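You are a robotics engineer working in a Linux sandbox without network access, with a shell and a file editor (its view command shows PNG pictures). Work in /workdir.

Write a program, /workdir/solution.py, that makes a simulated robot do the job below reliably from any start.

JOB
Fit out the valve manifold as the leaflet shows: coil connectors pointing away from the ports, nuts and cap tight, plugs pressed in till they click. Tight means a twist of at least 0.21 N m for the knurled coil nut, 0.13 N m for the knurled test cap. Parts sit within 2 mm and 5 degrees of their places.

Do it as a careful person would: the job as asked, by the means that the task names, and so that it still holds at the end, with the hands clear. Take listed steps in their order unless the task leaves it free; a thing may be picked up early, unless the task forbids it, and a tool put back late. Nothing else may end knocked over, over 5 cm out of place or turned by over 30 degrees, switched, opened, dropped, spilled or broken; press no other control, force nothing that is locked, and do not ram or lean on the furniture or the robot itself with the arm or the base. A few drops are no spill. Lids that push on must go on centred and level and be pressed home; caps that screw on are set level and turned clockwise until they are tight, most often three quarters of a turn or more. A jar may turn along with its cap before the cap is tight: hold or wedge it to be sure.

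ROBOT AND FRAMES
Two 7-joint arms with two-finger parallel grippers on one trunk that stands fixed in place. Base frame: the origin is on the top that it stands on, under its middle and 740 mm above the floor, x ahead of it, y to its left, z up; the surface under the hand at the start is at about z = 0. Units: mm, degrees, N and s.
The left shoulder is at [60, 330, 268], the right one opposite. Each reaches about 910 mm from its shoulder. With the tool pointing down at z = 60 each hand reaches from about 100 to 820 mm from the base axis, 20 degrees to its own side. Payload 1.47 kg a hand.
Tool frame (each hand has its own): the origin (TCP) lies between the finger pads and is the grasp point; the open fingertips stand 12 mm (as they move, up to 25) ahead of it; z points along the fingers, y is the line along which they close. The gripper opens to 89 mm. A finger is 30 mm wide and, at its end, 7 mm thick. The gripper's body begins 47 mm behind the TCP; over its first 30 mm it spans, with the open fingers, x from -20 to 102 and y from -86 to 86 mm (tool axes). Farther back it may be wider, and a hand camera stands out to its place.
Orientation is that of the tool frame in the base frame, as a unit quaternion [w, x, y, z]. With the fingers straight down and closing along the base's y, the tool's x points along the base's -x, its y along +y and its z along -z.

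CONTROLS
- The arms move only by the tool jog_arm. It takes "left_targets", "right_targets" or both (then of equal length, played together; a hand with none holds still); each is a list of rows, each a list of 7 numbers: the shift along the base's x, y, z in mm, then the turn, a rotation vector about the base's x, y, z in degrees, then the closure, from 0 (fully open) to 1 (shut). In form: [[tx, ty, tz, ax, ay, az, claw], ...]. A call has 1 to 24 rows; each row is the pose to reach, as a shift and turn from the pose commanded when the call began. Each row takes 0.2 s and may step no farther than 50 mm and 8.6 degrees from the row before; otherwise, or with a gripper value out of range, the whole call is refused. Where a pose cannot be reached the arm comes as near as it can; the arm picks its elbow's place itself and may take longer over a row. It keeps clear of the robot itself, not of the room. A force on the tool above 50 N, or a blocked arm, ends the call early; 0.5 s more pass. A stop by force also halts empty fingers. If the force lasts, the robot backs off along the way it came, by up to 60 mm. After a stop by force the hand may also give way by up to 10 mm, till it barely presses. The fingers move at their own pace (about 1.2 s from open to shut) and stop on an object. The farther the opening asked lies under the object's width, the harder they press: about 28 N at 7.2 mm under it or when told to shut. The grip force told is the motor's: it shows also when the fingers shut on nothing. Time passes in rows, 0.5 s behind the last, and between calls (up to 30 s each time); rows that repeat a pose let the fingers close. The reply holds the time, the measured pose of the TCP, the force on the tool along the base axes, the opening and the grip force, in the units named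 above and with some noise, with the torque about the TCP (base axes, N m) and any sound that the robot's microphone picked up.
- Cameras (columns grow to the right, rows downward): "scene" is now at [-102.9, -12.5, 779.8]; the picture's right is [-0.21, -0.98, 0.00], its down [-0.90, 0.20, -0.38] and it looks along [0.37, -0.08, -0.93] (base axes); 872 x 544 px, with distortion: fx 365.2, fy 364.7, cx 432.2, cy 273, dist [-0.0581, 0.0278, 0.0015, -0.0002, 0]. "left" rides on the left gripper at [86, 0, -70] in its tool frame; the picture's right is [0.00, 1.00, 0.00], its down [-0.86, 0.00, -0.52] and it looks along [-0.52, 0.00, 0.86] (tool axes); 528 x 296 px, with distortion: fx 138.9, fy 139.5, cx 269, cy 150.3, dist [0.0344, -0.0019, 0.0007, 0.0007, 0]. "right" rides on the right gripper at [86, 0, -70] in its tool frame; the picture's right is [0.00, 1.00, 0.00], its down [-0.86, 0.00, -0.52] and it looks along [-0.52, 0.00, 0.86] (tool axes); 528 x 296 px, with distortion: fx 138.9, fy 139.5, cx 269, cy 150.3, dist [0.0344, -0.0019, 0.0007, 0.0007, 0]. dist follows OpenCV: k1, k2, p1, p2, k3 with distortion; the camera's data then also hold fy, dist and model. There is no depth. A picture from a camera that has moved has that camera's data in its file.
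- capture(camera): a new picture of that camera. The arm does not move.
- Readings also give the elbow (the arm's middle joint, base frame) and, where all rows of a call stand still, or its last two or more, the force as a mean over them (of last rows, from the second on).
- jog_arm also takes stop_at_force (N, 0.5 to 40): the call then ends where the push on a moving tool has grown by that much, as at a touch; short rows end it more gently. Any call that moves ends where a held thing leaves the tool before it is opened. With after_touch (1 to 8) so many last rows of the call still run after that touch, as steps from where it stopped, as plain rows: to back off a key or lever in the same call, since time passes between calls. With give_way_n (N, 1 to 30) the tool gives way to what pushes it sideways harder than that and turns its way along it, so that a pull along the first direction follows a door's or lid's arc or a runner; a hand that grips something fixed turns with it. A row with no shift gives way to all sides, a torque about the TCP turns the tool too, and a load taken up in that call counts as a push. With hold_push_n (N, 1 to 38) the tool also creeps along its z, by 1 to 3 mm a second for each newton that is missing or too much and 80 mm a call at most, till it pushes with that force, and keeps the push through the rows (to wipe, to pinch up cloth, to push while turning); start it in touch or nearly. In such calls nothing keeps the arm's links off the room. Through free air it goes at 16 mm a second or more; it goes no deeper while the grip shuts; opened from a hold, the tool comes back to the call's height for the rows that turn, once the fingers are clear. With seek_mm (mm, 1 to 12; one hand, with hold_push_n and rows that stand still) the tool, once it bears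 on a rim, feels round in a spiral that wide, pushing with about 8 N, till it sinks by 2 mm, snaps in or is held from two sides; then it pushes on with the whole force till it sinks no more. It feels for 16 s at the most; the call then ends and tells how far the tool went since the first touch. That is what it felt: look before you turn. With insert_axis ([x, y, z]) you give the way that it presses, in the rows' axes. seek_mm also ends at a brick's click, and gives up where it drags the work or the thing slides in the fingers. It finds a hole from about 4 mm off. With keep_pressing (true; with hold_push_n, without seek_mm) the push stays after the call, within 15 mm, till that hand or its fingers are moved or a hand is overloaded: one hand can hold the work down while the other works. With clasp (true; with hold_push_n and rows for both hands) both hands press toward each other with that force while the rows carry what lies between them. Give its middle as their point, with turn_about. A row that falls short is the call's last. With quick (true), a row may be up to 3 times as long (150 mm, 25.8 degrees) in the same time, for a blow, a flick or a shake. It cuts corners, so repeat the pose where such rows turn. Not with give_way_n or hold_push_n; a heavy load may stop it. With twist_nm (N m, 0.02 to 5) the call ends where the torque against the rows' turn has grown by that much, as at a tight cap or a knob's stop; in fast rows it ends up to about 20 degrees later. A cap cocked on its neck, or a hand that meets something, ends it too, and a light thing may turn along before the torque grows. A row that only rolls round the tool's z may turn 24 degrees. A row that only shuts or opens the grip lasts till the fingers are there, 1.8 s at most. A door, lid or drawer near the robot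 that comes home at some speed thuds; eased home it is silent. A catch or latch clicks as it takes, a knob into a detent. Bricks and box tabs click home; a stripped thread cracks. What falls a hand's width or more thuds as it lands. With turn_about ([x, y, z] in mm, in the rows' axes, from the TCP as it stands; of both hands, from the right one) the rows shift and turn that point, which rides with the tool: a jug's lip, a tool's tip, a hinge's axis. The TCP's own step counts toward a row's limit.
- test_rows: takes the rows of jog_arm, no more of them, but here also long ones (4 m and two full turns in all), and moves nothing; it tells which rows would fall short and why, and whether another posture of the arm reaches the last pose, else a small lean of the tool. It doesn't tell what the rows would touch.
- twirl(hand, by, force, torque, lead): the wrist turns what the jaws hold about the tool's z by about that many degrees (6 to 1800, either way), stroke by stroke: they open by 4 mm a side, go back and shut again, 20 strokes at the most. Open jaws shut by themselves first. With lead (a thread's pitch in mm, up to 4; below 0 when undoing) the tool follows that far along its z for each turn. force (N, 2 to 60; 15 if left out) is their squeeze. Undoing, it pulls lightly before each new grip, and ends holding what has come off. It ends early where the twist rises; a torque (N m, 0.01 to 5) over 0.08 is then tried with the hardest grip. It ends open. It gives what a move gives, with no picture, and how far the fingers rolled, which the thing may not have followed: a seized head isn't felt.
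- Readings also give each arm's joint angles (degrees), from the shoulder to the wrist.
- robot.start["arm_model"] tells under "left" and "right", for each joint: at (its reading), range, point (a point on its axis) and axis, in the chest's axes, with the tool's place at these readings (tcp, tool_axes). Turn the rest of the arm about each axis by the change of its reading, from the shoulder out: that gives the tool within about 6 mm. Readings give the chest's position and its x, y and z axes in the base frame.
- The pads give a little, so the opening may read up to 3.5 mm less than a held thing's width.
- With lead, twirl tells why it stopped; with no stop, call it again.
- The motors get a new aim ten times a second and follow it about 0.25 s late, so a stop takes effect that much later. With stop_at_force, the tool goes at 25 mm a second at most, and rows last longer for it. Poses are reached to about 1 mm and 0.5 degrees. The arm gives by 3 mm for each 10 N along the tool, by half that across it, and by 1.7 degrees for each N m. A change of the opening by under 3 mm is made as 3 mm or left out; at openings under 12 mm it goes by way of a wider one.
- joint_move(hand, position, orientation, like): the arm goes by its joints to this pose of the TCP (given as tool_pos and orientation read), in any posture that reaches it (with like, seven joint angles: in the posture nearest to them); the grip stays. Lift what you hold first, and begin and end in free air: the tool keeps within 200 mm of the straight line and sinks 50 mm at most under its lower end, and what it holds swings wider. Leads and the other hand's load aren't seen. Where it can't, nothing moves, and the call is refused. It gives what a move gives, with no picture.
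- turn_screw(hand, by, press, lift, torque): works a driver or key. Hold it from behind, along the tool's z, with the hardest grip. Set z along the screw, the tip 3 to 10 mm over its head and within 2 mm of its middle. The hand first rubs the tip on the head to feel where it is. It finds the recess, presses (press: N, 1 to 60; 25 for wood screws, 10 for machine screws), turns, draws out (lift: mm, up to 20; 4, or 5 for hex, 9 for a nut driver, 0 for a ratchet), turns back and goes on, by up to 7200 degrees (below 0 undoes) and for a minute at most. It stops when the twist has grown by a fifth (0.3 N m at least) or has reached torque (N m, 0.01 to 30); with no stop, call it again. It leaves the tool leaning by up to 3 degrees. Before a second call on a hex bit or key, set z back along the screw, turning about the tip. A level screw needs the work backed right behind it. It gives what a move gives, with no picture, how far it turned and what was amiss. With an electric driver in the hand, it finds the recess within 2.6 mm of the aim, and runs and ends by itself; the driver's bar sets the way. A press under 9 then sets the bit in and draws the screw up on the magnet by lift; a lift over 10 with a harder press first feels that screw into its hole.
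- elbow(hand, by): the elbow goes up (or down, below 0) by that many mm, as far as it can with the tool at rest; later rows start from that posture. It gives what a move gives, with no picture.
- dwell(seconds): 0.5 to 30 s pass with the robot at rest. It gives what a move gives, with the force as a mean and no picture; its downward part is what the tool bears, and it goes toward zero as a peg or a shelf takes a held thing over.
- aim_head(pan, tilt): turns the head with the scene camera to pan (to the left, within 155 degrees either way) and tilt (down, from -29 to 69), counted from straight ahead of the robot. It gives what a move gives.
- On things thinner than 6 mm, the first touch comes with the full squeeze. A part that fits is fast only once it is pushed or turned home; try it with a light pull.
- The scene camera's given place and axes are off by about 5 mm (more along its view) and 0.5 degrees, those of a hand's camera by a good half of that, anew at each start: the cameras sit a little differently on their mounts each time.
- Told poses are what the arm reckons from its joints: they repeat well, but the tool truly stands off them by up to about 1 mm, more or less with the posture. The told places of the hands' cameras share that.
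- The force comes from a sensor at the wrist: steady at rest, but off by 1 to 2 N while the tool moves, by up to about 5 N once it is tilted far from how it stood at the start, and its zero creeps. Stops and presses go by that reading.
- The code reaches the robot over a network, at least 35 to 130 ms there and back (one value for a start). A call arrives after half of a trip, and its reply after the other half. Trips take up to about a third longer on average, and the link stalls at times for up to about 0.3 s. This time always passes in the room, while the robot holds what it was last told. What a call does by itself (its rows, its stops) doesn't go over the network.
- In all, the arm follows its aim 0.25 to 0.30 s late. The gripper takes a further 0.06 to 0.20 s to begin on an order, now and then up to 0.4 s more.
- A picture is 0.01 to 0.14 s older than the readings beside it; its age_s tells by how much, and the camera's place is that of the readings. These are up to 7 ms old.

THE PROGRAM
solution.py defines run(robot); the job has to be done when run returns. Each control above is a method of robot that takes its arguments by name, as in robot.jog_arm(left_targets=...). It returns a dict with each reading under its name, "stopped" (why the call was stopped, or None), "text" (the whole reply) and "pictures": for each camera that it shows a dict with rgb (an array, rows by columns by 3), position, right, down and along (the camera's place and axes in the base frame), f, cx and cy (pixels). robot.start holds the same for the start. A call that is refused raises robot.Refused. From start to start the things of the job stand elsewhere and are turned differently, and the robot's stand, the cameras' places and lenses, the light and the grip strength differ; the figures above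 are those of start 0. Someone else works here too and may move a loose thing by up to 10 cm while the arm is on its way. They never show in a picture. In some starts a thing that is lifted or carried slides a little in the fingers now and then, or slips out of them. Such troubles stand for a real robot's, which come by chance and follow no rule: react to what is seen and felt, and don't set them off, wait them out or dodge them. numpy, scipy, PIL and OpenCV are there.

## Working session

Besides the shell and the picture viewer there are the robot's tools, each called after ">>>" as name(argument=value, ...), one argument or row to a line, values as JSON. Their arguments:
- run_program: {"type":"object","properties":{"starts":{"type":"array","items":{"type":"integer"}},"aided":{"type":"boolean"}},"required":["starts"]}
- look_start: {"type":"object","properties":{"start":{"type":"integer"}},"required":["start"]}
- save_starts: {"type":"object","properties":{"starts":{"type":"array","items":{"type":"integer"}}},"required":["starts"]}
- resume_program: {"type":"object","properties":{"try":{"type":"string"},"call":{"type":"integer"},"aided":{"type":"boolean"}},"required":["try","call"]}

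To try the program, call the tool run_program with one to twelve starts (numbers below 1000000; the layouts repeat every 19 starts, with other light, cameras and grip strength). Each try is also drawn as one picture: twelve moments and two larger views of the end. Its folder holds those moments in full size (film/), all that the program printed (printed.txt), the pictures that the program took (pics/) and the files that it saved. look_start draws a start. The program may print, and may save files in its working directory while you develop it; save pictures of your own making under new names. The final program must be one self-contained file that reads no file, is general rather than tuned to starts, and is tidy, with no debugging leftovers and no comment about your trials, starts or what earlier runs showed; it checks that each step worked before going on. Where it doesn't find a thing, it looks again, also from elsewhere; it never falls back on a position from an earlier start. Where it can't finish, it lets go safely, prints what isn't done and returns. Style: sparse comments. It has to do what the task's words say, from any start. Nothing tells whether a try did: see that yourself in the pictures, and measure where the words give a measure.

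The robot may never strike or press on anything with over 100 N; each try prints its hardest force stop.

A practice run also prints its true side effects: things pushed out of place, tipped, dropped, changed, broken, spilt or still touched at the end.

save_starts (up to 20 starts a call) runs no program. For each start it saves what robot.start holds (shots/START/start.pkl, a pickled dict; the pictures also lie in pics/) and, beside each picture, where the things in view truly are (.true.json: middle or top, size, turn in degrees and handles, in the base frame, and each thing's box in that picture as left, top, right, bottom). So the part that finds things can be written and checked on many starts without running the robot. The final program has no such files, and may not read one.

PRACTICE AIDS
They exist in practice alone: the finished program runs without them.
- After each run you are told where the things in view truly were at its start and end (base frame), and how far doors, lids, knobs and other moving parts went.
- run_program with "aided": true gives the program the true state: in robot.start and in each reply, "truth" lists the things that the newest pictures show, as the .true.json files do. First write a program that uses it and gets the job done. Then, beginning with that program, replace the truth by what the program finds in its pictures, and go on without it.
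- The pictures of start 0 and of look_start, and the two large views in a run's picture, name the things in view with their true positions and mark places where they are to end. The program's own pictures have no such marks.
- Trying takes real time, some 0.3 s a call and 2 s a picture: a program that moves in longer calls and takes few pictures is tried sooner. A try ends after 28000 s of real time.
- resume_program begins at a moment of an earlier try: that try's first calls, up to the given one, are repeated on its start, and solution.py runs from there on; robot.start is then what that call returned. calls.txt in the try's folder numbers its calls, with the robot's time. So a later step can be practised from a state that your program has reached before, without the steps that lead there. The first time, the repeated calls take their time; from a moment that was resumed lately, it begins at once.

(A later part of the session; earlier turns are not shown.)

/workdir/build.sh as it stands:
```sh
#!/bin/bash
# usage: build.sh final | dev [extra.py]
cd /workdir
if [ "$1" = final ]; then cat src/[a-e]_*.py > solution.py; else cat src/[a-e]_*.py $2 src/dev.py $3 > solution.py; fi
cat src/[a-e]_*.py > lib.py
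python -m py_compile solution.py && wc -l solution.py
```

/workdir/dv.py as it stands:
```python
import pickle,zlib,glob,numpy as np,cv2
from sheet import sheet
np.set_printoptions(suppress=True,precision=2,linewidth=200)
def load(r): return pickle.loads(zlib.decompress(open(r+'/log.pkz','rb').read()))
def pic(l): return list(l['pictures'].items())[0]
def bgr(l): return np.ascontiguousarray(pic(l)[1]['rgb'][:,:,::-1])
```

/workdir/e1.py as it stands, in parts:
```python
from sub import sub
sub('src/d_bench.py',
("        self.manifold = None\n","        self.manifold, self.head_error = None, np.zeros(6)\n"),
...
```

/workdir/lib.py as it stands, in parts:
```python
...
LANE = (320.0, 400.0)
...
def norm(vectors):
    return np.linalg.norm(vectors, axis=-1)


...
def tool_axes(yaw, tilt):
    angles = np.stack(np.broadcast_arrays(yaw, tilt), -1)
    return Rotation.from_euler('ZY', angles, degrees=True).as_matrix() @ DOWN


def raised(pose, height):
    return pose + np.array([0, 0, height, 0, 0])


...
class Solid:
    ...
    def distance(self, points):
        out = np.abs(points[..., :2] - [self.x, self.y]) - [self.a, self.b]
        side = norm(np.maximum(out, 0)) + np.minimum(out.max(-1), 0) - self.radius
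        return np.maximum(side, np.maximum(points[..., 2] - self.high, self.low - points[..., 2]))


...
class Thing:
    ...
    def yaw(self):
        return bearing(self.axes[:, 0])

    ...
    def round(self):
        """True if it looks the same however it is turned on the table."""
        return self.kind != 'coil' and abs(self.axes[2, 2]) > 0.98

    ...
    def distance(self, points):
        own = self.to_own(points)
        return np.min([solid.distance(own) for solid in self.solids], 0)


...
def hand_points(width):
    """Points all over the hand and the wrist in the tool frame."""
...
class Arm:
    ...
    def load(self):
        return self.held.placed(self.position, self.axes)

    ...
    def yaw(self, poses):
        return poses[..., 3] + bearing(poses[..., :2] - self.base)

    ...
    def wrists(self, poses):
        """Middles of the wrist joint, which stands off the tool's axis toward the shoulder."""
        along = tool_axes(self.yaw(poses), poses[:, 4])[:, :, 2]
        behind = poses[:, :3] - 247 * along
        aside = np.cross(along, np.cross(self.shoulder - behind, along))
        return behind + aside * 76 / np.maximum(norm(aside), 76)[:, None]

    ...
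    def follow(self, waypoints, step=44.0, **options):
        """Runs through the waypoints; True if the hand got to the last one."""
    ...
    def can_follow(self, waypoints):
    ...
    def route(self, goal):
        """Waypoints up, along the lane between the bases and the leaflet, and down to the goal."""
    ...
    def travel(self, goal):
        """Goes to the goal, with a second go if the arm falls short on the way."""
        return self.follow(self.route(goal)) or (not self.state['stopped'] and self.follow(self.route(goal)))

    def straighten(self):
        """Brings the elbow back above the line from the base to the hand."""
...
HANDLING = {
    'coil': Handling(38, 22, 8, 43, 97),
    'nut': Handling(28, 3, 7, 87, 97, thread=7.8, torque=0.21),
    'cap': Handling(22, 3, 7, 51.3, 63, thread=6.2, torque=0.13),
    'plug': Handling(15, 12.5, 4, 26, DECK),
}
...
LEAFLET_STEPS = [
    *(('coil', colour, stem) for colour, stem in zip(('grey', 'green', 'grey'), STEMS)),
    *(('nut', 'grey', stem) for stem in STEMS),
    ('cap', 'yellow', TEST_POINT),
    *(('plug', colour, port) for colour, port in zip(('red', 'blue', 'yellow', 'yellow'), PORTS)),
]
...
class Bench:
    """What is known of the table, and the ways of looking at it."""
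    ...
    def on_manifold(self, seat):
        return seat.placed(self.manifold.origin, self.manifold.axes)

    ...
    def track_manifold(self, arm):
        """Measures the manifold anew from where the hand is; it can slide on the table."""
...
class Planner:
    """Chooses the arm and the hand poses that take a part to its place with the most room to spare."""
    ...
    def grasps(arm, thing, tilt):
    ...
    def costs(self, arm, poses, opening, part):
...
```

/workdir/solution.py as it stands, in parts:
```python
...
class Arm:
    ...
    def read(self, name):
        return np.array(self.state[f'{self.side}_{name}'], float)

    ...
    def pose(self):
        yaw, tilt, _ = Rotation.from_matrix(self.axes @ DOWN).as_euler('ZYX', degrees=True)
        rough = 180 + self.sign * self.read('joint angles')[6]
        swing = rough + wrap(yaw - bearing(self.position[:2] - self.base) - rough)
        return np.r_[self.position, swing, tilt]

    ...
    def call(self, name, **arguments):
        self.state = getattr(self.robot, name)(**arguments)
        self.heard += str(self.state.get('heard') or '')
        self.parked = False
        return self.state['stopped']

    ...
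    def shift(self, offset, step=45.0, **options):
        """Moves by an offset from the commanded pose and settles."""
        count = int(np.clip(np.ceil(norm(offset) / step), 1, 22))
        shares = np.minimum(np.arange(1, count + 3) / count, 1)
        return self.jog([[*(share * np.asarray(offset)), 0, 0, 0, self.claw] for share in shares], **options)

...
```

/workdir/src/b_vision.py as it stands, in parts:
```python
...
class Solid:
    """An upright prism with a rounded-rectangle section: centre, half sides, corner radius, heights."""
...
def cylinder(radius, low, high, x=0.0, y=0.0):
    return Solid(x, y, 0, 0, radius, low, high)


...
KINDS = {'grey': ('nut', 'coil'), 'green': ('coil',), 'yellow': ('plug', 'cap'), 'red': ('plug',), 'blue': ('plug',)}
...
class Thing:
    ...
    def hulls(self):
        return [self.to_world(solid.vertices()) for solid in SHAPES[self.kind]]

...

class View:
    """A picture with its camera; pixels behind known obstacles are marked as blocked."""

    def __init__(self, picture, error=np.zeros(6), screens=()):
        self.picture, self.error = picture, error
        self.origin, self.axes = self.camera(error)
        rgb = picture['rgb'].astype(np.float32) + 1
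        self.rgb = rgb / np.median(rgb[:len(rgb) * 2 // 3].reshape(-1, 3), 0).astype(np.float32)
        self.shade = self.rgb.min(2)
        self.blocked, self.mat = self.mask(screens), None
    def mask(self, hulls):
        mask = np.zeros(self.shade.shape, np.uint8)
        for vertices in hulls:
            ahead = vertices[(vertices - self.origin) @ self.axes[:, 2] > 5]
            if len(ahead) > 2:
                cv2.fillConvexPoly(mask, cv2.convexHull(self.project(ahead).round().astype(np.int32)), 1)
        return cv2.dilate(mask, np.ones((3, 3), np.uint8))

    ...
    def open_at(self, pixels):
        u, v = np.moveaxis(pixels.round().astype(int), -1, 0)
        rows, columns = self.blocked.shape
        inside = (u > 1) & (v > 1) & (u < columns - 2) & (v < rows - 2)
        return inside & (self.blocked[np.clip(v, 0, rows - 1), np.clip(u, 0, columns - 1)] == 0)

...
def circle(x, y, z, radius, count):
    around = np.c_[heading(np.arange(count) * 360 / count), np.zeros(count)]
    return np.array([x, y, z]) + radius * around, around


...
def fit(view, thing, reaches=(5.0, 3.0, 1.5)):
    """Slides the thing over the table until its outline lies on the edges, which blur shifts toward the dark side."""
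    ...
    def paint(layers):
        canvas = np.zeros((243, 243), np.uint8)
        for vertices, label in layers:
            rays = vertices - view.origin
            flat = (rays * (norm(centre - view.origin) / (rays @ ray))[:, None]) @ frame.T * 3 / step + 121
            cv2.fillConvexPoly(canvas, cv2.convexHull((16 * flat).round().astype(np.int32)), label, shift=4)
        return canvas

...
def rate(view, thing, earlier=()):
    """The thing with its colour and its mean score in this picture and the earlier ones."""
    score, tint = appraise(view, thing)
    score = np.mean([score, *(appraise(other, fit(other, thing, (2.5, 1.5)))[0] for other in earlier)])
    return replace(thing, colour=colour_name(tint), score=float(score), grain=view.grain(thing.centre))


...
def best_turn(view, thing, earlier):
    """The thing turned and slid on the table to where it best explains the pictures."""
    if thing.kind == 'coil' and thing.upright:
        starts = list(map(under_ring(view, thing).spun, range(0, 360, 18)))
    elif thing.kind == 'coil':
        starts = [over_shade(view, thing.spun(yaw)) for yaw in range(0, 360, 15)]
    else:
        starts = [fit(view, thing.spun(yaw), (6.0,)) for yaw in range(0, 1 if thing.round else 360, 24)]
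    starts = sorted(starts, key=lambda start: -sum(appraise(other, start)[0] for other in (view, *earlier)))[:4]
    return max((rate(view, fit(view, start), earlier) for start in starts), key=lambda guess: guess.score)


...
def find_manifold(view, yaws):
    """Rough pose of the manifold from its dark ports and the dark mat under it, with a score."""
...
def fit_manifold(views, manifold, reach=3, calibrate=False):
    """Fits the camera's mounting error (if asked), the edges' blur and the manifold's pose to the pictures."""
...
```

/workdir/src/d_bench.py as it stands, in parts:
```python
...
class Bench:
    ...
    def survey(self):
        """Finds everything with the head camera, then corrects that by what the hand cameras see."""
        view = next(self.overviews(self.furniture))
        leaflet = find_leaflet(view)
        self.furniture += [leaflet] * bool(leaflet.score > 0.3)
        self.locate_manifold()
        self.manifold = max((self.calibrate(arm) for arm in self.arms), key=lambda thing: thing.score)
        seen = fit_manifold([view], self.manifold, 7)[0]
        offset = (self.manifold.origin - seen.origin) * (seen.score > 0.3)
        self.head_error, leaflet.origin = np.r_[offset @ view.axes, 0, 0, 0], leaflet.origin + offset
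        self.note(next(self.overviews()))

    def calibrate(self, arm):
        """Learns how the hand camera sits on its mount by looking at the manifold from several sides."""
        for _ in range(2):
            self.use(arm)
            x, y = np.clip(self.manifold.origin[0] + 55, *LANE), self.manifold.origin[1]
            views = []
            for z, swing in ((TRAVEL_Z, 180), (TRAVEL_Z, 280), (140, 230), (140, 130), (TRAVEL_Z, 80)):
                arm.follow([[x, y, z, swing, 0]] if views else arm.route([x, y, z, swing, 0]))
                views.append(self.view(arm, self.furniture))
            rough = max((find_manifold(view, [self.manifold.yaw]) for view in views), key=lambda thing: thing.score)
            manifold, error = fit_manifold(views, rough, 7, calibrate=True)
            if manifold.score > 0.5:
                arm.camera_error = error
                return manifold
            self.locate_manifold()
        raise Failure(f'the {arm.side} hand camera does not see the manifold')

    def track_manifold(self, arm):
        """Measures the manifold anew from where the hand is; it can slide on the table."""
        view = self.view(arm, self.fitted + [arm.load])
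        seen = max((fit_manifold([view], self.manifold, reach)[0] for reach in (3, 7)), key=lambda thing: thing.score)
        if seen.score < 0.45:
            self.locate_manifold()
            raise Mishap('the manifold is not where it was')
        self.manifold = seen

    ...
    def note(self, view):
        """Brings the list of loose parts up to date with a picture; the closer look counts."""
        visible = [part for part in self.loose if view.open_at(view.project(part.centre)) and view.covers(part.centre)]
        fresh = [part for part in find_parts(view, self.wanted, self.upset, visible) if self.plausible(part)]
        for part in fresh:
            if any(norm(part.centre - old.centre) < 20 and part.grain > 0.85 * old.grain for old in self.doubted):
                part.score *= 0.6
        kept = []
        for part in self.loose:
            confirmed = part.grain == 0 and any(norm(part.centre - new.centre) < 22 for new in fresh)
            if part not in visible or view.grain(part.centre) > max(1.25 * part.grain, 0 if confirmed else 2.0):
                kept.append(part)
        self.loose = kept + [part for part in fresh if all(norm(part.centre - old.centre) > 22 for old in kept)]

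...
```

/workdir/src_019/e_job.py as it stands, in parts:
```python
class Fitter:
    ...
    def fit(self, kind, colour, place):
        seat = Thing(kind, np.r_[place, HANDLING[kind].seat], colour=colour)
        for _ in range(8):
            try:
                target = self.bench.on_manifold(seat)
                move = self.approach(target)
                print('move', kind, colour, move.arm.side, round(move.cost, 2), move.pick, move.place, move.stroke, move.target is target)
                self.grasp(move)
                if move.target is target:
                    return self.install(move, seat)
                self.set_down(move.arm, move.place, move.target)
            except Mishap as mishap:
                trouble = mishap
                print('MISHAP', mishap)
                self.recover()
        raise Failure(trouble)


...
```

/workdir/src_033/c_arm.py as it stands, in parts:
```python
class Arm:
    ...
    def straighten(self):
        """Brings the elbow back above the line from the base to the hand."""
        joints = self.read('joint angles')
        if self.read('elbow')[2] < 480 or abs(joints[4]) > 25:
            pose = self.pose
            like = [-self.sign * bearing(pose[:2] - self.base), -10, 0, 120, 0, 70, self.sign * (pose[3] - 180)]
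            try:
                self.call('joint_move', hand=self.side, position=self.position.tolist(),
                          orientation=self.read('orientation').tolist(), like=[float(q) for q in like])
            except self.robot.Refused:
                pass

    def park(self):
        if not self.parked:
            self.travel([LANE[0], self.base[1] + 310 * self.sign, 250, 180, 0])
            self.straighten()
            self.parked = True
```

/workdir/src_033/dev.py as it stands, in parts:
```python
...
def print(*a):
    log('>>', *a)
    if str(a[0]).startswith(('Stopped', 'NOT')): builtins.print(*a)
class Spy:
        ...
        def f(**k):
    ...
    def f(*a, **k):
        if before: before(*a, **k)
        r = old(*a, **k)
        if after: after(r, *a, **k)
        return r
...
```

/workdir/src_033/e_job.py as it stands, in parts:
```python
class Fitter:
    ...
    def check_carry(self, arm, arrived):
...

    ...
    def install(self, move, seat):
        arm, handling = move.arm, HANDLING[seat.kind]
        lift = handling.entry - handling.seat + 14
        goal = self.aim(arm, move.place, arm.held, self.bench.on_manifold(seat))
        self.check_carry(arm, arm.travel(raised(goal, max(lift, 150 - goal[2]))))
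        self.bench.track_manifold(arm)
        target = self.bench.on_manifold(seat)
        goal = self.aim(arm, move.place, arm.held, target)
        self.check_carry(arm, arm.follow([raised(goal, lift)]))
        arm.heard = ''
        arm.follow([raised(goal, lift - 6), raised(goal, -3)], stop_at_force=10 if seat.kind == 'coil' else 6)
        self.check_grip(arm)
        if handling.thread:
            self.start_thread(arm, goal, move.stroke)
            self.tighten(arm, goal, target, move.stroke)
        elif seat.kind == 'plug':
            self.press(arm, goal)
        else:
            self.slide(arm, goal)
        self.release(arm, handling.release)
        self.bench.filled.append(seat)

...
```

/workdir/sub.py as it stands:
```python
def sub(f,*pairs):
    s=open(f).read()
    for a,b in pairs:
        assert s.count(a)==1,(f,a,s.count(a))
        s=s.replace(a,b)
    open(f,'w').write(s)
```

```bash
cd /workdir && cat > t66.py <<'EOF'
from tv import *
st=pickle.load(open('shots/6/start.pkl','rb'))
class R: start=st
b=Bench(R); P=Planner(b); b.manifold=Thing('manifold',np.array([215,300,0.]))
seats=[Thing(k,np.r_[p,HANDLING[k].seat],colour=c) for k,c,p in LEAFLET_STEPS]
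for n in range(6,11):
    b.filled=seats[:n]; t=b.on_manifold(seats[n]); print(t.kind,t.origin)
    for a in b.arms:
        for tilt in (0,-12,-14,-16,-18,-20,-25,15,28):
            poses=P.grasps(a,t,tilt); c=P.costs(a,poses,HANDLING[t.kind].release,None)
            if np.isfinite(c).any():
                i=c.argmin(); pts=poses[i,:3]+hand_points(HANDLING[t.kind].release)@tool_axes(a.yaw(poses[i]),tilt).T
                print('  ',a.side,tilt,'%.2f'%c[i],poses[i].round(),'n',np.isfinite(c).sum(),'span',norm(a.wrists(poses[i][None])-a.shoulder).round(),'gap %.1f'%min(f.distance(pts).min() for f in b.fitted))
EOF
python t66.py
```

```text
cap [183.  300.   51.3]
   left -12 0.51 [186. 299.  82. 180. -12.] n 8 span [129.] gap 12.4
   left -14 0.18 [187. 299.  82. 180. -14.] n 8 span [137.] gap 11.7
   left -16 0.02 [187. 299.  82. 180. -16.] n 8 span [146.] gap 10.7
   left -18 0.00 [188. 299.  83. 180. -18.] n 9 span [154.] gap 9.7
   left -20 0.00 [189. 299.  83. 180. -20.] n 7 span [163.] gap 8.8
   left -25 0.00 [190. 298.  83. 180. -25.] n 9 span [184.] gap 6.5
   left 15 3.17 [186. 303.  82.  52.  15.] n 3 span [122.] gap 3.8
   left 28 2.01 [184. 292.  83. 295.  28.] n 4 span [151.] gap 3.6
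   right -25 1.47 [190. 299.  83.  97. -25.] n 2 span [589.] gap 7.2
plug [183. 374.  26.]
   left -12 1.86 [186. 375.  66. 180. -12.] n 5 span [124.] gap 1.3
   left -18 4.03 [183. 379.  67. 248. -18.] n 1 span [113.] gap 1.0
   left -20 2.79 [183. 380.  67. 248. -20.] n 2 span [120.] gap 2.2
   left -25 1.53 [183. 381.  67. 247. -25.] n 2 span [136.] gap 5.8
   left 15 3.48 [187. 372.  67. 307.  15.] n 2 span [117.] gap 5.1
   left 28 2.04 [183. 382.  68.  65.  28.] n 3 span [148.] gap 6.4
plug [183. 339.  26.]
   left -12 3.24 [186. 339.  66. 180. -12.] n 3 span [118.] gap 1.3
   left 15 5.79 [185. 343.  67.  52.  15.] n 1 span [111.] gap 1.4
plug [183. 261.  26.]
   left -12 2.53 [185. 258.  66. 153. -12.] n 4 span [129.] gap 1.3
   left -16 4.81 [181. 257.  67.  98. -16.] n 1 span [101.] gap 1.3
   left -18 4.36 [181. 256.  67.  98. -18.] n 1 span [106.] gap 1.3
   left -20 3.79 [181. 256.  67.  98. -20.] n 1 span [111.] gap 1.4
   left -25 2.21 [180. 254.  67.  99. -25.] n 2 span [124.] gap 2.7
   left 15 2.60 [187. 262.  67.  39.  15.] n 2 span [136.] gap 2.6
   left 28 1.85 [180. 254.  68. 281.  28.] n 2 span [136.] gap 2.9
plug [183. 226.  26.]
   left -12 1.23 [186. 225.  66. 207. -12.] n 8 span [147.] gap 1.3
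   left -14 1.01 [183. 222.  66. 125. -14.] n 3 span [139.] gap 2.2
   left -16 0.50 [182. 221.  67. 125. -16.] n 4 span [146.] gap 3.7
   left -18 0.46 [182. 221.  67. 125. -18.] n 4 span [153.] gap 5.2
   left -20 0.45 [182. 220.  67. 126. -20.] n 4 span [160.] gap 6.6
   left -25 0.44 [182. 219.  67. 126. -25.] n 5 span [178.] gap 8.3
   left 15 0.93 [187. 227.  67.  53.  15.] n 8 span [144.] gap 4.1
   left 28 0.75 [179. 219.  68. 281.  28.] n 5 span [150.] gap 5.3
   right 15 1.23 [187. 225.  67. 264.  15.] n 2 span [492.] gap 3.4
   right 28 1.71 [181. 218.  68. 180.  28.] n 2 span [379.] gap 9.8
```

```bash
cd /workdir && sed -n 378,384p runs/035_start63/calls.txt | cut -c1-160; cp solution.py v/sol_keep.py; cat > x6.py <<'EOF'

def run(robot):
    st = pickle.load(open('/workdir/shots/6/start.pkl', 'rb')) if 'arm_model' not in robot.start else robot.start
    robot.start.setdefault('arm_model', st['arm_model'])
    arm = Arm(robot, 'left'); arm.opening = 0
    def show(tag): builtins.print(tag, arm.pose.round(1), arm.read('joint angles').round(), arm.read('elbow').round(), arm.state.get('stopped'))
    show('start')
    for by in (-30, -30, -30):
        arm.call('elbow', hand='left', by=by); show('elbow')
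    for k in range(4):
        arm.shift([0, 0, -6], stop_at_force=6); show('down')
EOF
./build.sh dev x6.py
```

```text
378 898.4 s jog_arm
379 901.4 s jog_arm
380 901.4 s capture
381 902.8 s jog_arm
382 903.8 s jog_arm
383 916.4 s jog_arm
384 917.8 s jog_arm
1588 solution.py
```

>>> resume_program(
  try="035_start63",
  call=381,
)

```text
start 63: the program ran to its end; ended at 910 s after 7 calls; force stops 0; side effects: sm plug t is still touched; picture: runs/036_start63/film.png
truly, at the start (base frame, mm): solenoid coil middle [136.0, 654.0, 22.0], turned 126.0 degrees; solenoid coil middle [251.0, 617.0, 22.0], turned -38.0 degrees; solenoid coil middle [9.0, 488.0, 22.0], turned 103.0 degrees; knurled coil nut middle [5.0, 125.0, 8.0], turned 125.0 degrees; knurled coil nut middle [95.0, 232.0, 8.0], turned -162.0 degrees; knurled coil nut middle [190.0, 9.0, 8.0], turned 93.0 degrees; knurled test cap middle [337.0, 446.0, 10.0], turned -6.0 degrees; port plug middle [344.0, 84.0, 12.0], turned 19.0 degrees; port plug middle [81.0, -50.0, 12.0], turned 40.0 degrees; port plug middle [262.0, -38.0, 12.0], turned 58.0 degrees; port plug middle [340.0, 388.0, 12.0], turned -48.0 degrees; leaflet middle [544.0, 323.0, 133.0], turned -87.0 degrees; valve manifold middle [215.0, 300.0, 50.0], turned -90.0 degrees
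truly, at the end (base frame, mm): solenoid coil middle [251.0, 238.0, 65.0], turned -90.0 degrees; solenoid coil middle [251.0, 300.0, 65.0], turned -90.0 degrees; solenoid coil middle [251.0, 362.0, 65.0], turned -90.0 degrees; knurled coil nut middle [241.0, 300.0, 95.0], turned -84.0 degrees; knurled coil nut middle [241.0, 238.0, 95.0], turned -44.0 degrees; knurled test cap middle [183.0, 300.0, 61.0], turned -34.0 degrees; port plug middle [184.0, 374.0, 38.0], turned 78.0 degrees; port plug middle [262.0, -38.0, 12.0], turned 58.0 degrees; port plug middle [340.0, 388.0, 12.0], turned -48.0 degrees; valve manifold middle [215.0, 300.0, 50.0], turned -90.0 degrees; leaflet middle [544.0, 323.0, 133.0], turned -87.0 degrees
start [188.6 338.8  89.3 180.3 -11.9] [ 146.   69. -139.  179.   35.   80.  -28.] [-136.  156.  409.] None
elbow [189.7 339.   89.3 180.2 -11.9] [ 139.   74. -131.  178.   41.   85.  -34.] [-121.  123.  383.] None
elbow [189.8 338.9  89.3 180.3 -11.9] [ 135.   78. -126.  178.   46.   89.  -38.] [-109.  102.  357.] None
elbow [189.7 339.   89.4 180.2 -11.9] [ 131.   83. -123.  177.   49.   94.  -42.] [-97.  85. 330.] None
down [189.7 339.   83.2 180.2 -11.9] [ 143.   70. -134.  179.   40.   81.  -31.] [-127.  141.  402.] None
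down [189.4 338.6  77.4 180.4 -11.9] [ 147.   66. -138.  180.   37.   76.  -27.] [-132.  164.  423.] None
down [189.5 338.6  77.4 180.4 -11.9] [ 147.   66. -138.  180.   37.   76.  -27.] [-132.  164.  423.] None
down [189.5 338.6  77.4 180.4 -11.9] [ 147.   66. -138.  180.   37.   76.  -27.] [-132.  164.  423.] None
```

```bash
cd /workdir && cat > x6.py <<'EOF'

def run(robot):
    st = pickle.load(open('/workdir/shots/6/start.pkl', 'rb')) if 'arm_model' not in robot.start else robot.start
    robot.start.setdefault('arm_model', st['arm_model'])
    arm = Arm(robot, 'left'); arm.opening = 0
    def show(tag): builtins.print(tag, arm.pose.round(1), arm.read('joint angles').round(), arm.read('elbow').round(), arm.state.get('stopped'))
    goal = np.array([188.4, 339, 66.1, 180, -12])
    show('start')
    builtins.print(arm.can_follow(arm.route(goal)), arm.can_follow(arm.route(raised(goal, -3))))
    arm.travel([320, 339, 175, 180, -12]); show('lane')
    builtins.print(arm.can_follow(arm.route(goal)), arm.can_follow(arm.route(raised(goal, -3))))
    arm.travel([320, 640, 250, 180, 0]); show('park')
    arm.straighten(); show('straight')
    builtins.print(arm.can_follow(arm.route(goal)), arm.can_follow(arm.route(raised(goal, -3))))
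    arm.travel(raised(goal, 20)); show('over')
    arm.follow([raised(goal, -3)], stop_at_force=6); show('down')
EOF
./build.sh dev x6.py
```

```text
1593 solution.py
```

>>> resume_program(
  try="035_start63",
  call=377,
)

```text
start 63: the program ran to its end; ended at 908 s after 10 calls; force stops 0; side effects: sm plug t is still touched; picture: runs/037_start63/film.png
truly, at the start (base frame, mm): solenoid coil middle [136.0, 654.0, 22.0], turned 126.0 degrees; solenoid coil middle [251.0, 617.0, 22.0], turned -38.0 degrees; solenoid coil middle [9.0, 488.0, 22.0], turned 103.0 degrees; knurled coil nut middle [5.0, 125.0, 8.0], turned 125.0 degrees; knurled coil nut middle [95.0, 232.0, 8.0], turned -162.0 degrees; knurled coil nut middle [190.0, 9.0, 8.0], turned 93.0 degrees; knurled test cap middle [337.0, 446.0, 10.0], turned -6.0 degrees; port plug middle [344.0, 84.0, 12.0], turned 19.0 degrees; port plug middle [81.0, -50.0, 12.0], turned 40.0 degrees; port plug middle [262.0, -38.0, 12.0], turned 58.0 degrees; port plug middle [340.0, 388.0, 12.0], turned -48.0 degrees; leaflet middle [544.0, 323.0, 133.0], turned -87.0 degrees; valve manifold middle [215.0, 300.0, 50.0], turned -90.0 degrees
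truly, at the end (base frame, mm): solenoid coil middle [251.0, 238.0, 65.0], turned -90.0 degrees; solenoid coil middle [251.0, 300.0, 65.0], turned -90.0 degrees; solenoid coil middle [251.0, 362.0, 65.0], turned -90.0 degrees; knurled coil nut middle [241.0, 300.0, 95.0], turned -84.0 degrees; knurled coil nut middle [241.0, 238.0, 95.0], turned -44.0 degrees; knurled test cap middle [183.0, 300.0, 61.0], turned -34.0 degrees; port plug middle [184.0, 374.0, 38.0], turned 78.0 degrees; port plug middle [262.0, -38.0, 12.0], turned 58.0 degrees; port plug middle [340.0, 388.0, 12.0], turned -48.0 degrees; valve manifold middle [215.0, 300.0, 50.0], turned -90.0 degrees; leaflet middle [544.0, 323.0, 133.0], turned -87.0 degrees
start [ 85.5 -53.4  40.4 222.1 -12.3] [140.  19. -56. 136.  33.  48.  14.] [ -6. 216. 535.] None
True True
lane [319.6 339.3 175.1 179.6 -11.6] [ 143.   34. -148.  151.   17.   72.  -17.] [-25. 230. 535.] None
False False
park [320.6 640.1 249.7 179.9  -0.1] [  98.   15. -150.  127.    8.   67.   -7.] [ 82. 294. 563.] None
straight [320.6 640.1 249.7 179.9  -0.1] [  98.   15. -150.  127.    8.   67.   -7.] [ 82. 294. 563.] None
False False
over [187.9 338.9  86.2 180.5 -11.9] [ 146.   69. -138.  180.   36.   80.  -28.] [-137.  157.  409.] None
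down [188.2 339.   80.3 180.4 -11.9] [ 147.   68. -137.  180.   37.   78.  -28.] [-135.  159.  414.] None
```

```bash
cd /workdir && cat > e2.py <<'EOF'
from sub import sub
sub('src/c_arm.py',
('''        if self.read('elbow')[2] < 480 or abs(joints[4]) > 25:
''','''        if self.read('elbow')[2] < 480 or abs(joints[2]) > 60 or abs(joints[4]) > 25:
'''),
('''            self.travel([LANE[0], self.base[1] + 310 * self.sign, 250, 180, 0])
            self.straighten()
            self.parked = True
''','''            self.travel([LANE[0], self.base[1] + 310 * self.sign, 250, 180, 0])
            if not self.state['stopped']:
                self.straighten()
                self.parked = True
'''))
sub('src/e_job.py',
('''        self.check_carry(arm, arm.travel(raised(goal, max(lift, 150 - goal[2]))))
        self.bench.track_manifold(arm)
''','''        above = raised(goal, max(lift, 150 - goal[2]))
        self.check_carry(arm, arm.travel(above))
        if not arm.can_follow([raised(goal, -2), goal - [0, 0, 0, move.stroke, 0]]):
            # Close to its base the arm only gets down with the elbow on its outer side.
            arm.park()
            self.check_carry(arm, arm.parked and arm.travel(above))
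        self.bench.track_manifold(arm)
'''))
EOF
python e2.py; ./build.sh dev; ./sh.sh 035_start62 'MISHAP' 7 3 170 | grep -v loose; echo; ./sh.sh 035_start67 'MISHAP the hand' 7 8 170| grep -v loose; echo;  ./sh.sh 035_start68 'MISHAP' 0 12 250; grep -n loose runs/035_start68/out.txt | head -20 | cut -c1-250
```

```text
1583 solution.py
#64 test l every row is in reach
>> move coil green left 1.33 [131.4 154.6  46.1 121.2   0. ] [292.2  50.   89.1 230.2   0. ] 0.0 True 
#65 l t141 [319.7 152.4 175.6] yaw 167.8 tilt 6.9 F [0.1 -0.5 0.0] Mz 0.01 w 54.1    
#66 l t146 [131.2 154.8 91.9] yaw 53.4 F [0.3 -0.1 0.2] Mz 0.01 w 54.1    
#67 capture left pic 19
>> hover coil green 0.79 [130.7 153.9  22. ] up=[0. 0. 1.] yaw -127 [-0.7 -0.7  0. ]
#68 l t147 [131.6 154.2 84.7] yaw 52.9 F [0.1 -0.2 0.1] Mz 0.01 w 54.1 {'stop_at_force': 6}   
>> MISHAP the hand did not get down to the part
#69 l t148 [131.6 154.2 84.7] yaw 52.9 F [0.14 -0.22 0.11] Mz 0.0 w 54.1    
#70 l t150 [130.6 154.4 174.7] yaw 52.9 F [-0.24 0.21 0.27] Mz 0.0 w 54.1    
#71 capture left pic 20

#162 r t366 [232.3 150.2 175.1] yaw -53.6 F [0.1 -0.2 0.3] Mz 0.0 w 43.3    
#163 r t367 [230.6 150.4 175.0] yaw -53.6 F [0.0 -0.1 0.2] Mz 0.01 w 43.3    
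#164 capture right pic 30
>> move nut grey right 0.28 [221.5 148.2  27.8 236.    0. ] [291.8 -50.2 114.8 320.    0. ] 280.0 True 
#165 r t371 [230.7 150.3 175.0] yaw -53.6 F [0.1 0.2 0.1] Mz 0.01 w 43.3    
#166 r t372 [230.7 150.4 175.0] yaw -53.6 F [-0.1 0.2 0.3] Mz 0.01 w 43.3    
>> MISHAP the hand did not get over the part
#167 capture right pic 31
#168 r t380 [319.4 -207.0 209.0] yaw -123.7 F [0.1 0.4 0.3] Mz 0.0 w 43.3    
#169 r t384 [319.3 -640.5 250.1] yaw 130.3 F [0.3 0.2 0.0] Mz 0.0 w 43.3    
#170 test l every row is in reach
#171 test l every row is in reach
#172 l t386 [320.0 640.1 250.1] yaw -129.9 F [-0.57 0.43 -0.16] Mz 0.0 w 42.9    
#173 l t390 [221.2 148.5 174.8] yaw -172.4 F [-0.5 0.5 -0.3] Mz 0.0 w 42.9    

>> MISHAP no coil was found that a hand can take
#101 head {'pan': 0 'tilt': 64}
#102 capture scene pic 33
   loose yellca(395,216)0.74 greynu(387,-258)0.84 greynu(283,-162)0.83 greynu(83,-231)0.82 redpl(87,-73)0.79 bluepl(229,-220)0.78 yellpl(428,-181)0.73 yellpl(39,-134)0.63 greynu(223,458)0.61
#103 l t214 [149.9 689.4 280.0] yaw -104.0 F [-0.1 0.4 0.7] Mz 0.01 w 45.5    
#104 capture left pic 34
   loose yellca(395,216)0.74 greynu(387,-258)0.84 greynu(283,-162)0.83 greynu(83,-231)0.82 redpl(87,-73)0.79 bluepl(229,-220)0.78 yellpl(428,-181)0.73 yellpl(39,-134)0.63 greynu(223,458)0.61
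#105 l t217 [329.7 479.4 279.3] yaw -150.8 F [-0.1 0.0 0.6] Mz 0.01 w 45.5    
#106 capture left pic 35
   loose yellca(395,216)0.74 greynu(387,-258)0.84 greynu(283,-162)0.83 greynu(83,-231)0.82 redpl(87,-73)0.79 bluepl(229,-220)0.78 yellpl(428,-181)0.73 yellpl(39,-134)0.63 greyco(218,459)0.79
#107 test l every row is in reach
#108 test l every row is in reach
#109 l t221 [329.8 479.8 279.3] yaw -150.7 F [-0.1 0.04 0.63] Mz 0.01 w 53.6    
37:   loose greyco(92,148)0.81 greeco(296,248)0.78 greynu(387,-258)0.85 yellca(398,219)0.83 greynu(283,-162)0.83 greynu(83,-231)0.82 redpl(87,-73)0.79 bluepl(228,-220)0.78 yellpl(428,-181)0.73 yellpl(39,-134)0.64
47:   loose greeco(296,248)0.78 greynu(387,-258)0.85 yellca(398,219)0.83 greynu(83,-231)0.82 bluepl(228,-220)0.78 yellpl(428,-181)0.73 yellpl(39,-134)0.64 greyco(92,144)0.78 greynu(284,-163)0.83 redpl(89,-75)0.77
71:   loose greynu(387,-258)0.85 greynu(83,-231)0.82 bluepl(228,-220)0.78 yellpl(428,-181)0.73 yellpl(39,-134)0.64 greynu(284,-163)0.83 redpl(89,-75)0.77 greeco(293,245)0.83 greynu(213,443)0.76 yellca(395,216)0.74
90:   loose greynu(213,443)0.76 yellca(395,216)0.74 greynu(387,-258)0.84 greynu(283,-162)0.83 greynu(83,-231)0.82 redpl(87,-73)0.79 bluepl(229,-220)0.79 yellpl(428,-181)0.72 yellpl(39,-135)0.64
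93:   loose greynu(213,443)0.76 yellca(395,216)0.74 greynu(387,-258)0.84 greynu(283,-162)0.83 greynu(83,-231)0.82 redpl(87,-73)0.79 bluepl(229,-220)0.79 yellpl(428,-181)0.72 yellpl(39,-135)0.64
96:   loose greynu(213,443)0.76 yellca(395,216)0.74 greynu(387,-258)0.84 greynu(283,-162)0.83 greynu(83,-231)0.82 redpl(87,-73)0.79 bluepl(229,-220)0.79 yellpl(428,-181)0.72 yellpl(39,-135)0.64
99:   loose greynu(213,443)0.76 yellca(395,216)0.74 greynu(283,-162)0.83 greynu(83,-231)0.82 redpl(87,-73)0.79 bluepl(229,-220)0.79 yellpl(39,-135)0.64 greynu(387,-257)0.87 yellpl(428,-180)0.67
102:   loose greynu(213,443)0.76 yellca(395,216)0.74 bluepl(229,-220)0.79 greynu(387,-257)0.87 yellpl(428,-180)0.67 greynu(284,-162)0.87 greynu(86,-231)0.82 redpl(89,-74)0.80 yellpl(41,-135)0.72
107:   loose greynu(213,443)0.76 yellca(395,216)0.74 bluepl(229,-220)0.79 greynu(387,-257)0.87 yellpl(428,-180)0.67 greynu(284,-162)0.87 greynu(86,-231)0.82 redpl(89,-74)0.80 yellpl(41,-135)0.72
110:   loose greynu(213,443)0.76 yellca(395,216)0.74 bluepl(229,-220)0.79 greynu(284,-162)0.87 greynu(86,-231)0.82 redpl(89,-74)0.80 yellpl(41,-135)0.72 greynu(389,-255)0.87 yellpl(430,-180)0.77
113:   loose greynu(213,443)0.76 yellca(395,216)0.74 greynu(284,-162)0.87 greynu(86,-231)0.82 redpl(89,-74)0.80 yellpl(41,-135)0.72 greynu(386,-254)0.86 bluepl(230,-217)0.81 yellpl(427,-179)0.61
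116:   loose greynu(213,443)0.76 yellca(395,216)0.74 greynu(284,-162)0.87 greynu(86,-231)0.82 yellpl(41,-135)0.72 greynu(386,-254)0.86 redpl(88,-72)0.81 bluepl(228,-218)0.79 yellpl(425,-180)0.71
121:   loose greynu(213,443)0.76 yellca(395,216)0.74 greynu(284,-162)0.87 greynu(387,-258)0.84 greynu(83,-231)0.82 redpl(87,-73)0.79 bluepl(229,-220)0.78 yellpl(428,-181)0.74 yellpl(39,-135)0.63
124:   loose greynu(213,443)0.76 yellca(395,216)0.74 greynu(280,-166)0.82 greynu(383,-261)0.82 redpl(84,-76)0.81 bluepl(225,-223)0.79 greynu(80,-235)0.79 yellpl(424,-185)0.73 yellpl(36,-140)0.58
127:   loose yellca(395,216)0.74 greynu(392,-257)0.84 greynu(288,-161)0.84 greynu(88,-230)0.83 redpl(92,-71)0.80 bluepl(234,-219)0.79 yellpl(433,-181)0.73 yellpl(44,-133)0.63
131:   loose yellca(395,216)0.74 greynu(387,-258)0.84 greynu(283,-162)0.83 greynu(83,-231)0.82 redpl(87,-73)0.79 bluepl(229,-220)0.78 yellpl(428,-181)0.73 yellpl(39,-134)0.63 greynu(223,458)0.61
134:   loose yellca(395,216)0.74 greynu(387,-258)0.84 greynu(283,-162)0.83 greynu(83,-231)0.82 redpl(87,-73)0.79 bluepl(229,-220)0.78 yellpl(428,-181)0.73 yellpl(39,-134)0.63 greynu(223,458)0.61
137:   loose yellca(395,216)0.74 greynu(387,-258)0.84 greynu(283,-162)0.83 greynu(83,-231)0.82 redpl(87,-73)0.79 bluepl(229,-220)0.78 yellpl(428,-181)0.73 yellpl(39,-134)0.63 greyco(218,459)0.79
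145:   loose greynu(387,-258)0.84 greynu(283,-162)0.83 greynu(83,-231)0.82 redpl(87,-73)0.79 bluepl(229,-220)0.78 yellpl(428,-181)0.73 yellpl(39,-134)0.63 greyco(218,459)0.81 yellca(395,216)0.78
168:   loose greynu(283,-162)0.83 greynu(83,-231)0.82 redpl(87,-73)0.79 yellpl(39,-134)0.63 yellca(395,216)0.78 greynu(386,-256)0.81 bluepl(230,-219)0.73 yellpl(427,-181)0.69
```

```bash
cd /workdir && cat > e2.py <<'EOF'
from sub import sub
sub('src/d_bench.py',
('''        """Brings the list of loose parts up to date with a picture; the closer look counts."""
''','''        """Brings the list of loose parts up to date with a picture; the closer look counts, or a clear coil."""
'''),
('''        kept = []
        for part in self.loose:
''','''        kept, coils = [], [part for part in fresh if part.kind == 'coil' and part.score > 0.7]
        for part in self.loose:
            if part.kind != 'coil' and any(coil.distance(part.centre) < 4 for coil in coils):
                continue
'''))
EOF
python e2.py; ./build.sh final; awk 'length>120 {print FILENAME":"FNR": "length": "$0}' src/[a-e]_*.py; python -m pyflakes solution.py 2>&1 | head; grep -n '#' solution.py
```

```text
1519 solution.py
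src/b_vision.py:41: 121:     'column': [cylinder(65, 0, 12), Solid(-70, 0, 22, 25, 0, 0, 70), *(cylinder(52, z, z + 100) for z in (0, 100, 200))],
src/b_vision.py:164: 124:         return self.picture['position'] + axes @ error[:3], axes @ Rotation.from_rotvec(error[3:], degrees=True).as_matrix()
src/b_vision.py:194: 121:         return cv2.remap(self.rgb, pixels, None, cv2.INTER_LINEAR, borderMode=cv2.BORDER_REPLICATE), self.open_at(pixels)
src/b_vision.py:276: 123:     """The thing's faces in painting order, each with a label: 1 side, 2 end, 3 ring or floor, 4 bore, 5 pins, 6 socket."""
src/b_vision.py:287: 129:             layers += [(circle(0, 0, 44, 11.7, 20)[0], 3)] * int(eye[2] > 0) + [(circle(0, 0, 44 * (eye[2] > 0), 7.2, 16)[0], 4)]
src/b_vision.py:314: 122:         return cv2.GaussianBlur(cv2.resize(mask.astype(np.float32), (81, 81), interpolation=cv2.INTER_AREA), (0, 0), blur)
src/b_vision.py:319: 122:     footprint = paint([(vertices * [1, 1, 0] + [0, 0, thing.origin[2] * thing.upright], 1) for vertices in thing.hulls()])
src/b_vision.py:337: 123:     belied = regions[3].sum() > 1 and (ring < 1.3 * end if thing.kind == 'coil' and regions[2].any() else bore > 0.8 * end)
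src/b_vision.py:401: 126:     return max((thing for thing in guesses if thing.kind in KINDS[thing.colour]), key=lambda thing: thing.score, default=None)
src/d_bench.py:182: 123:         return [part for part in self.loose if (part.kind, part.colour) == (seat.kind, seat.colour) and part.score > score]
src/e_job.py:237: 121:         seat, trouble = Thing(kind, np.r_[place, HANDLING[kind].seat], colour=colour), f'the {kind} did not come upright'
python3.13: No module named pyflakes
114:# The ways in which a fallen part can rest, each with the lead in score that it needs over standing upright.
577:            # The deck can hide the mat's edge, and its own edge shows only against its side or the mat.
845:# Distances that the hand needs from each kind of thing, and that it would like to have.
1023:    opening: float = 0.0  # given only where the part is gripped anyhow
1043:        # Right beside its own base the hand has to stay farther out and use the edge of the pads.
1317:        # A coil that stands askew between the pads reads too wide.
1323:                # The fingers met the flange, so the plug stands on its head.
1371:            # Close to its base the arm only gets down with the elbow on its outer side.
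1466:                # Either it was not snug yet or the pads slip at that torque.
```

```bash
cd /workdir && sed -n 274,296p src/b_vision.py; cat > e2.py <<'EOF'
from sub import sub
sub('src/b_vision.py',
('''    'column': [cylinder(65, 0, 12), Solid(-70, 0, 22, 25, 0, 0, 70), *(cylinder(52, z, z + 100) for z in (0, 100, 200))],
''','''    'column': [cylinder(65, 0, 12), Solid(-70, 0, 22, 25, 0, 0, 70),
               *(cylinder(52, z, z + 100) for z in (0, 100, 200))],
'''),
('''        return self.picture['position'] + axes @ error[:3], axes @ Rotation.from_rotvec(error[3:], degrees=True).as_matrix()
''','''        turn = Rotation.from_rotvec(error[3:], degrees=True).as_matrix()
        return self.picture['position'] + axes @ error[:3], axes @ turn
'''),
('''        return cv2.remap(self.rgb, pixels, None, cv2.INTER_LINEAR, borderMode=cv2.BORDER_REPLICATE), self.open_at(pixels)
''','''        rgb = cv2.remap(self.rgb, pixels, None, cv2.INTER_LINEAR, borderMode=cv2.BORDER_REPLICATE)
        return rgb, self.open_at(pixels)
'''),
('''The thing's faces in painting order, each with a label: 1 side''','''The thing's faces in painting order, labelled 1 side'''),
('''            layers += [(circle(0, 0, 44, 11.7, 20)[0], 3)] * int(eye[2] > 0) + [(circle(0, 0, 44 * (eye[2] > 0), 7.2, 16)[0], 4)]
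''','''            layers += [(circle(0, 0, 44, 11.7, 20)[0], 3)] * int(eye[2] > 0)
            layers += [(circle(0, 0, 44 * (eye[2] > 0), 7.2, 16)[0], 4)]
'''),
('''        return cv2.GaussianBlur(cv2.resize(mask.astype(np.float32), (81, 81), interpolation=cv2.INTER_AREA), (0, 0), blur)
''','''        shrunk = cv2.resize(mask.astype(np.float32), (81, 81), interpolation=cv2.INTER_AREA)
        return cv2.GaussianBlur(shrunk, (0, 0), blur)
'''),
('''    footprint = paint([(vertices * [1, 1, 0] + [0, 0, thing.origin[2] * thing.upright], 1) for vertices in thing.hulls()])
''','''    footprint = paint([(hull * [1, 1, 0] + [0, 0, thing.origin[2] * thing.upright], 1) for hull in thing.hulls()])
'''),
('''    belied = regions[3].sum() > 1 and (ring < 1.3 * end if thing.kind == 'coil' and regions[2].any() else bore > 0.8 * end)
''','''    ringed = thing.kind == 'coil' and regions[2].any()
    belied = regions[3].sum() > 1 and (ring < 1.3 * end if ringed else bore > 0.8 * end)
'''),
('''    return max((thing for thing in guesses if thing.kind in KINDS[thing.colour]), key=lambda thing: thing.score, default=None)
''','''    return likeliest(thing for thing in guesses if thing.kind in KINDS[thing.colour])
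'''),
('''    return max((rate(view, fit(view, start), earlier) for start in starts), key=lambda guess: guess.score)
''','''    return likeliest(rate(view, fit(view, start), earlier) for start in starts)
'''),
('''class View:
''','''def likeliest(things):
    return max(things, key=lambda thing: thing.score, default=None)


class View:
'''))
sub('src/d_bench.py',
('''        return [part for part in self.loose if (part.kind, part.colour) == (seat.kind, seat.colour) and part.score > score]
''','''        return [part for part in self.loose
                if (part.kind, part.colour) == (seat.kind, seat.colour) and part.score > score]
'''),
('''max((self.calibrate(arm) for arm in self.arms), key=lambda thing: thing.score)''','''likeliest(self.calibrate(arm) for arm in self.arms)'''),
('''max((find_manifold(view, [self.manifold.yaw]) for view in views), key=lambda thing: thing.score)''','''likeliest(find_manifold(view, [self.manifold.yaw]) for view in views)'''),
('''max((fit_manifold([view], self.manifold, reach)[0] for reach in (3, 7)), key=lambda thing: thing.score)''','''likeliest(fit_manifold([view], self.manifold, reach)[0] for reach in (3, 7))'''))
sub('src/e_job.py',
('''        seat, trouble = Thing(kind, np.r_[place, HANDLING[kind].seat], colour=colour), f'the {kind} did not come upright'
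''','''        seat = Thing(kind, np.r_[place, HANDLING[kind].seat], colour=colour)
        trouble = f'the {kind} did not come upright'
'''))
EOF
python e2.py; ./build.sh final; awk 'length>120 {print FILENAME":"FNR": "length": "$0}' src/[a-e]_*.py; python t64.py | tail -6
```

```text
def faces(view, thing):
    """The thing's faces in painting order, each with a label: 1 side, 2 end, 3 ring or floor, 4 bore, 5 pins, 6 socket."""
    eye, layers = thing.to_own(view.origin), []
    for solid in sorted(SHAPES[thing.kind], key=lambda solid: -solid.distance(eye)):
        vertices = solid.vertices()
        layers.append((vertices, 1))
        if not solid.low < eye[2] < solid.high:
            layers.append((np.split(vertices, 2)[int(eye[2] > solid.high)], 2))
    if thing.kind == 'coil':
        pins = [(pin.vertices(), 5) for pin in PINS]
        layers = layers + [(Solid(27, 0, 0, 13, 0, 10, 37).vertices(), 6), *pins] if eye[0] > 27 else pins + layers
        if max(-eye[2], eye[2] - 44) > 0.2 * norm(eye):
            layers += [(circle(0, 0, 44, 11.7, 20)[0], 3)] * int(eye[2] > 0) + [(circle(0, 0, 44 * (eye[2] > 0), 7.2, 16)[0], 4)]
    elif thing.kind in ('nut', 'cap') and -eye[2] > 0.15 * norm(eye):
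        floor = circle(0, 0, 11, 6.7, 16)[0]
        floor += (eye - floor) * 11 / (11 - eye[2])
        layers += [(circle(0, 0, 0, 6.7, 16)[0], 4), (floor / np.maximum(norm(floor) / 6, 1)[:, None], 3)]
    return [(thing.to_world(points), label) for points, label in layers]


def appraise(view, thing):
    """How much of the picture around the thing a flat-shaded drawing of it explains, and the thing's tint."""
1531 solution.py
0.8094307088381204 [432.56 -51.95   0.  ] 10.232960721272804 grey 62.27434574056892
[(array([418., -58.]), ('nut',)), (array([485., -62.]), ('nut',)), (array([448., -52.]), ('coil',))]
0.7294607173321415 [432.37 -52.39   0.  ] 10.826419923911008 grey 62.27434574056892
[0.18 0.24 0.29 0.33 0.37 0.39 0.41 0.42 0.43 0.43 0.44 0.44 0.43 0.42]
None
(0.7377800562523436, array([432.88, -52.24,  -0.  ]))
```

```bash
cd /workdir && ./build.sh dev && cp -r src src_038
```

```text
1597 solution.py
```

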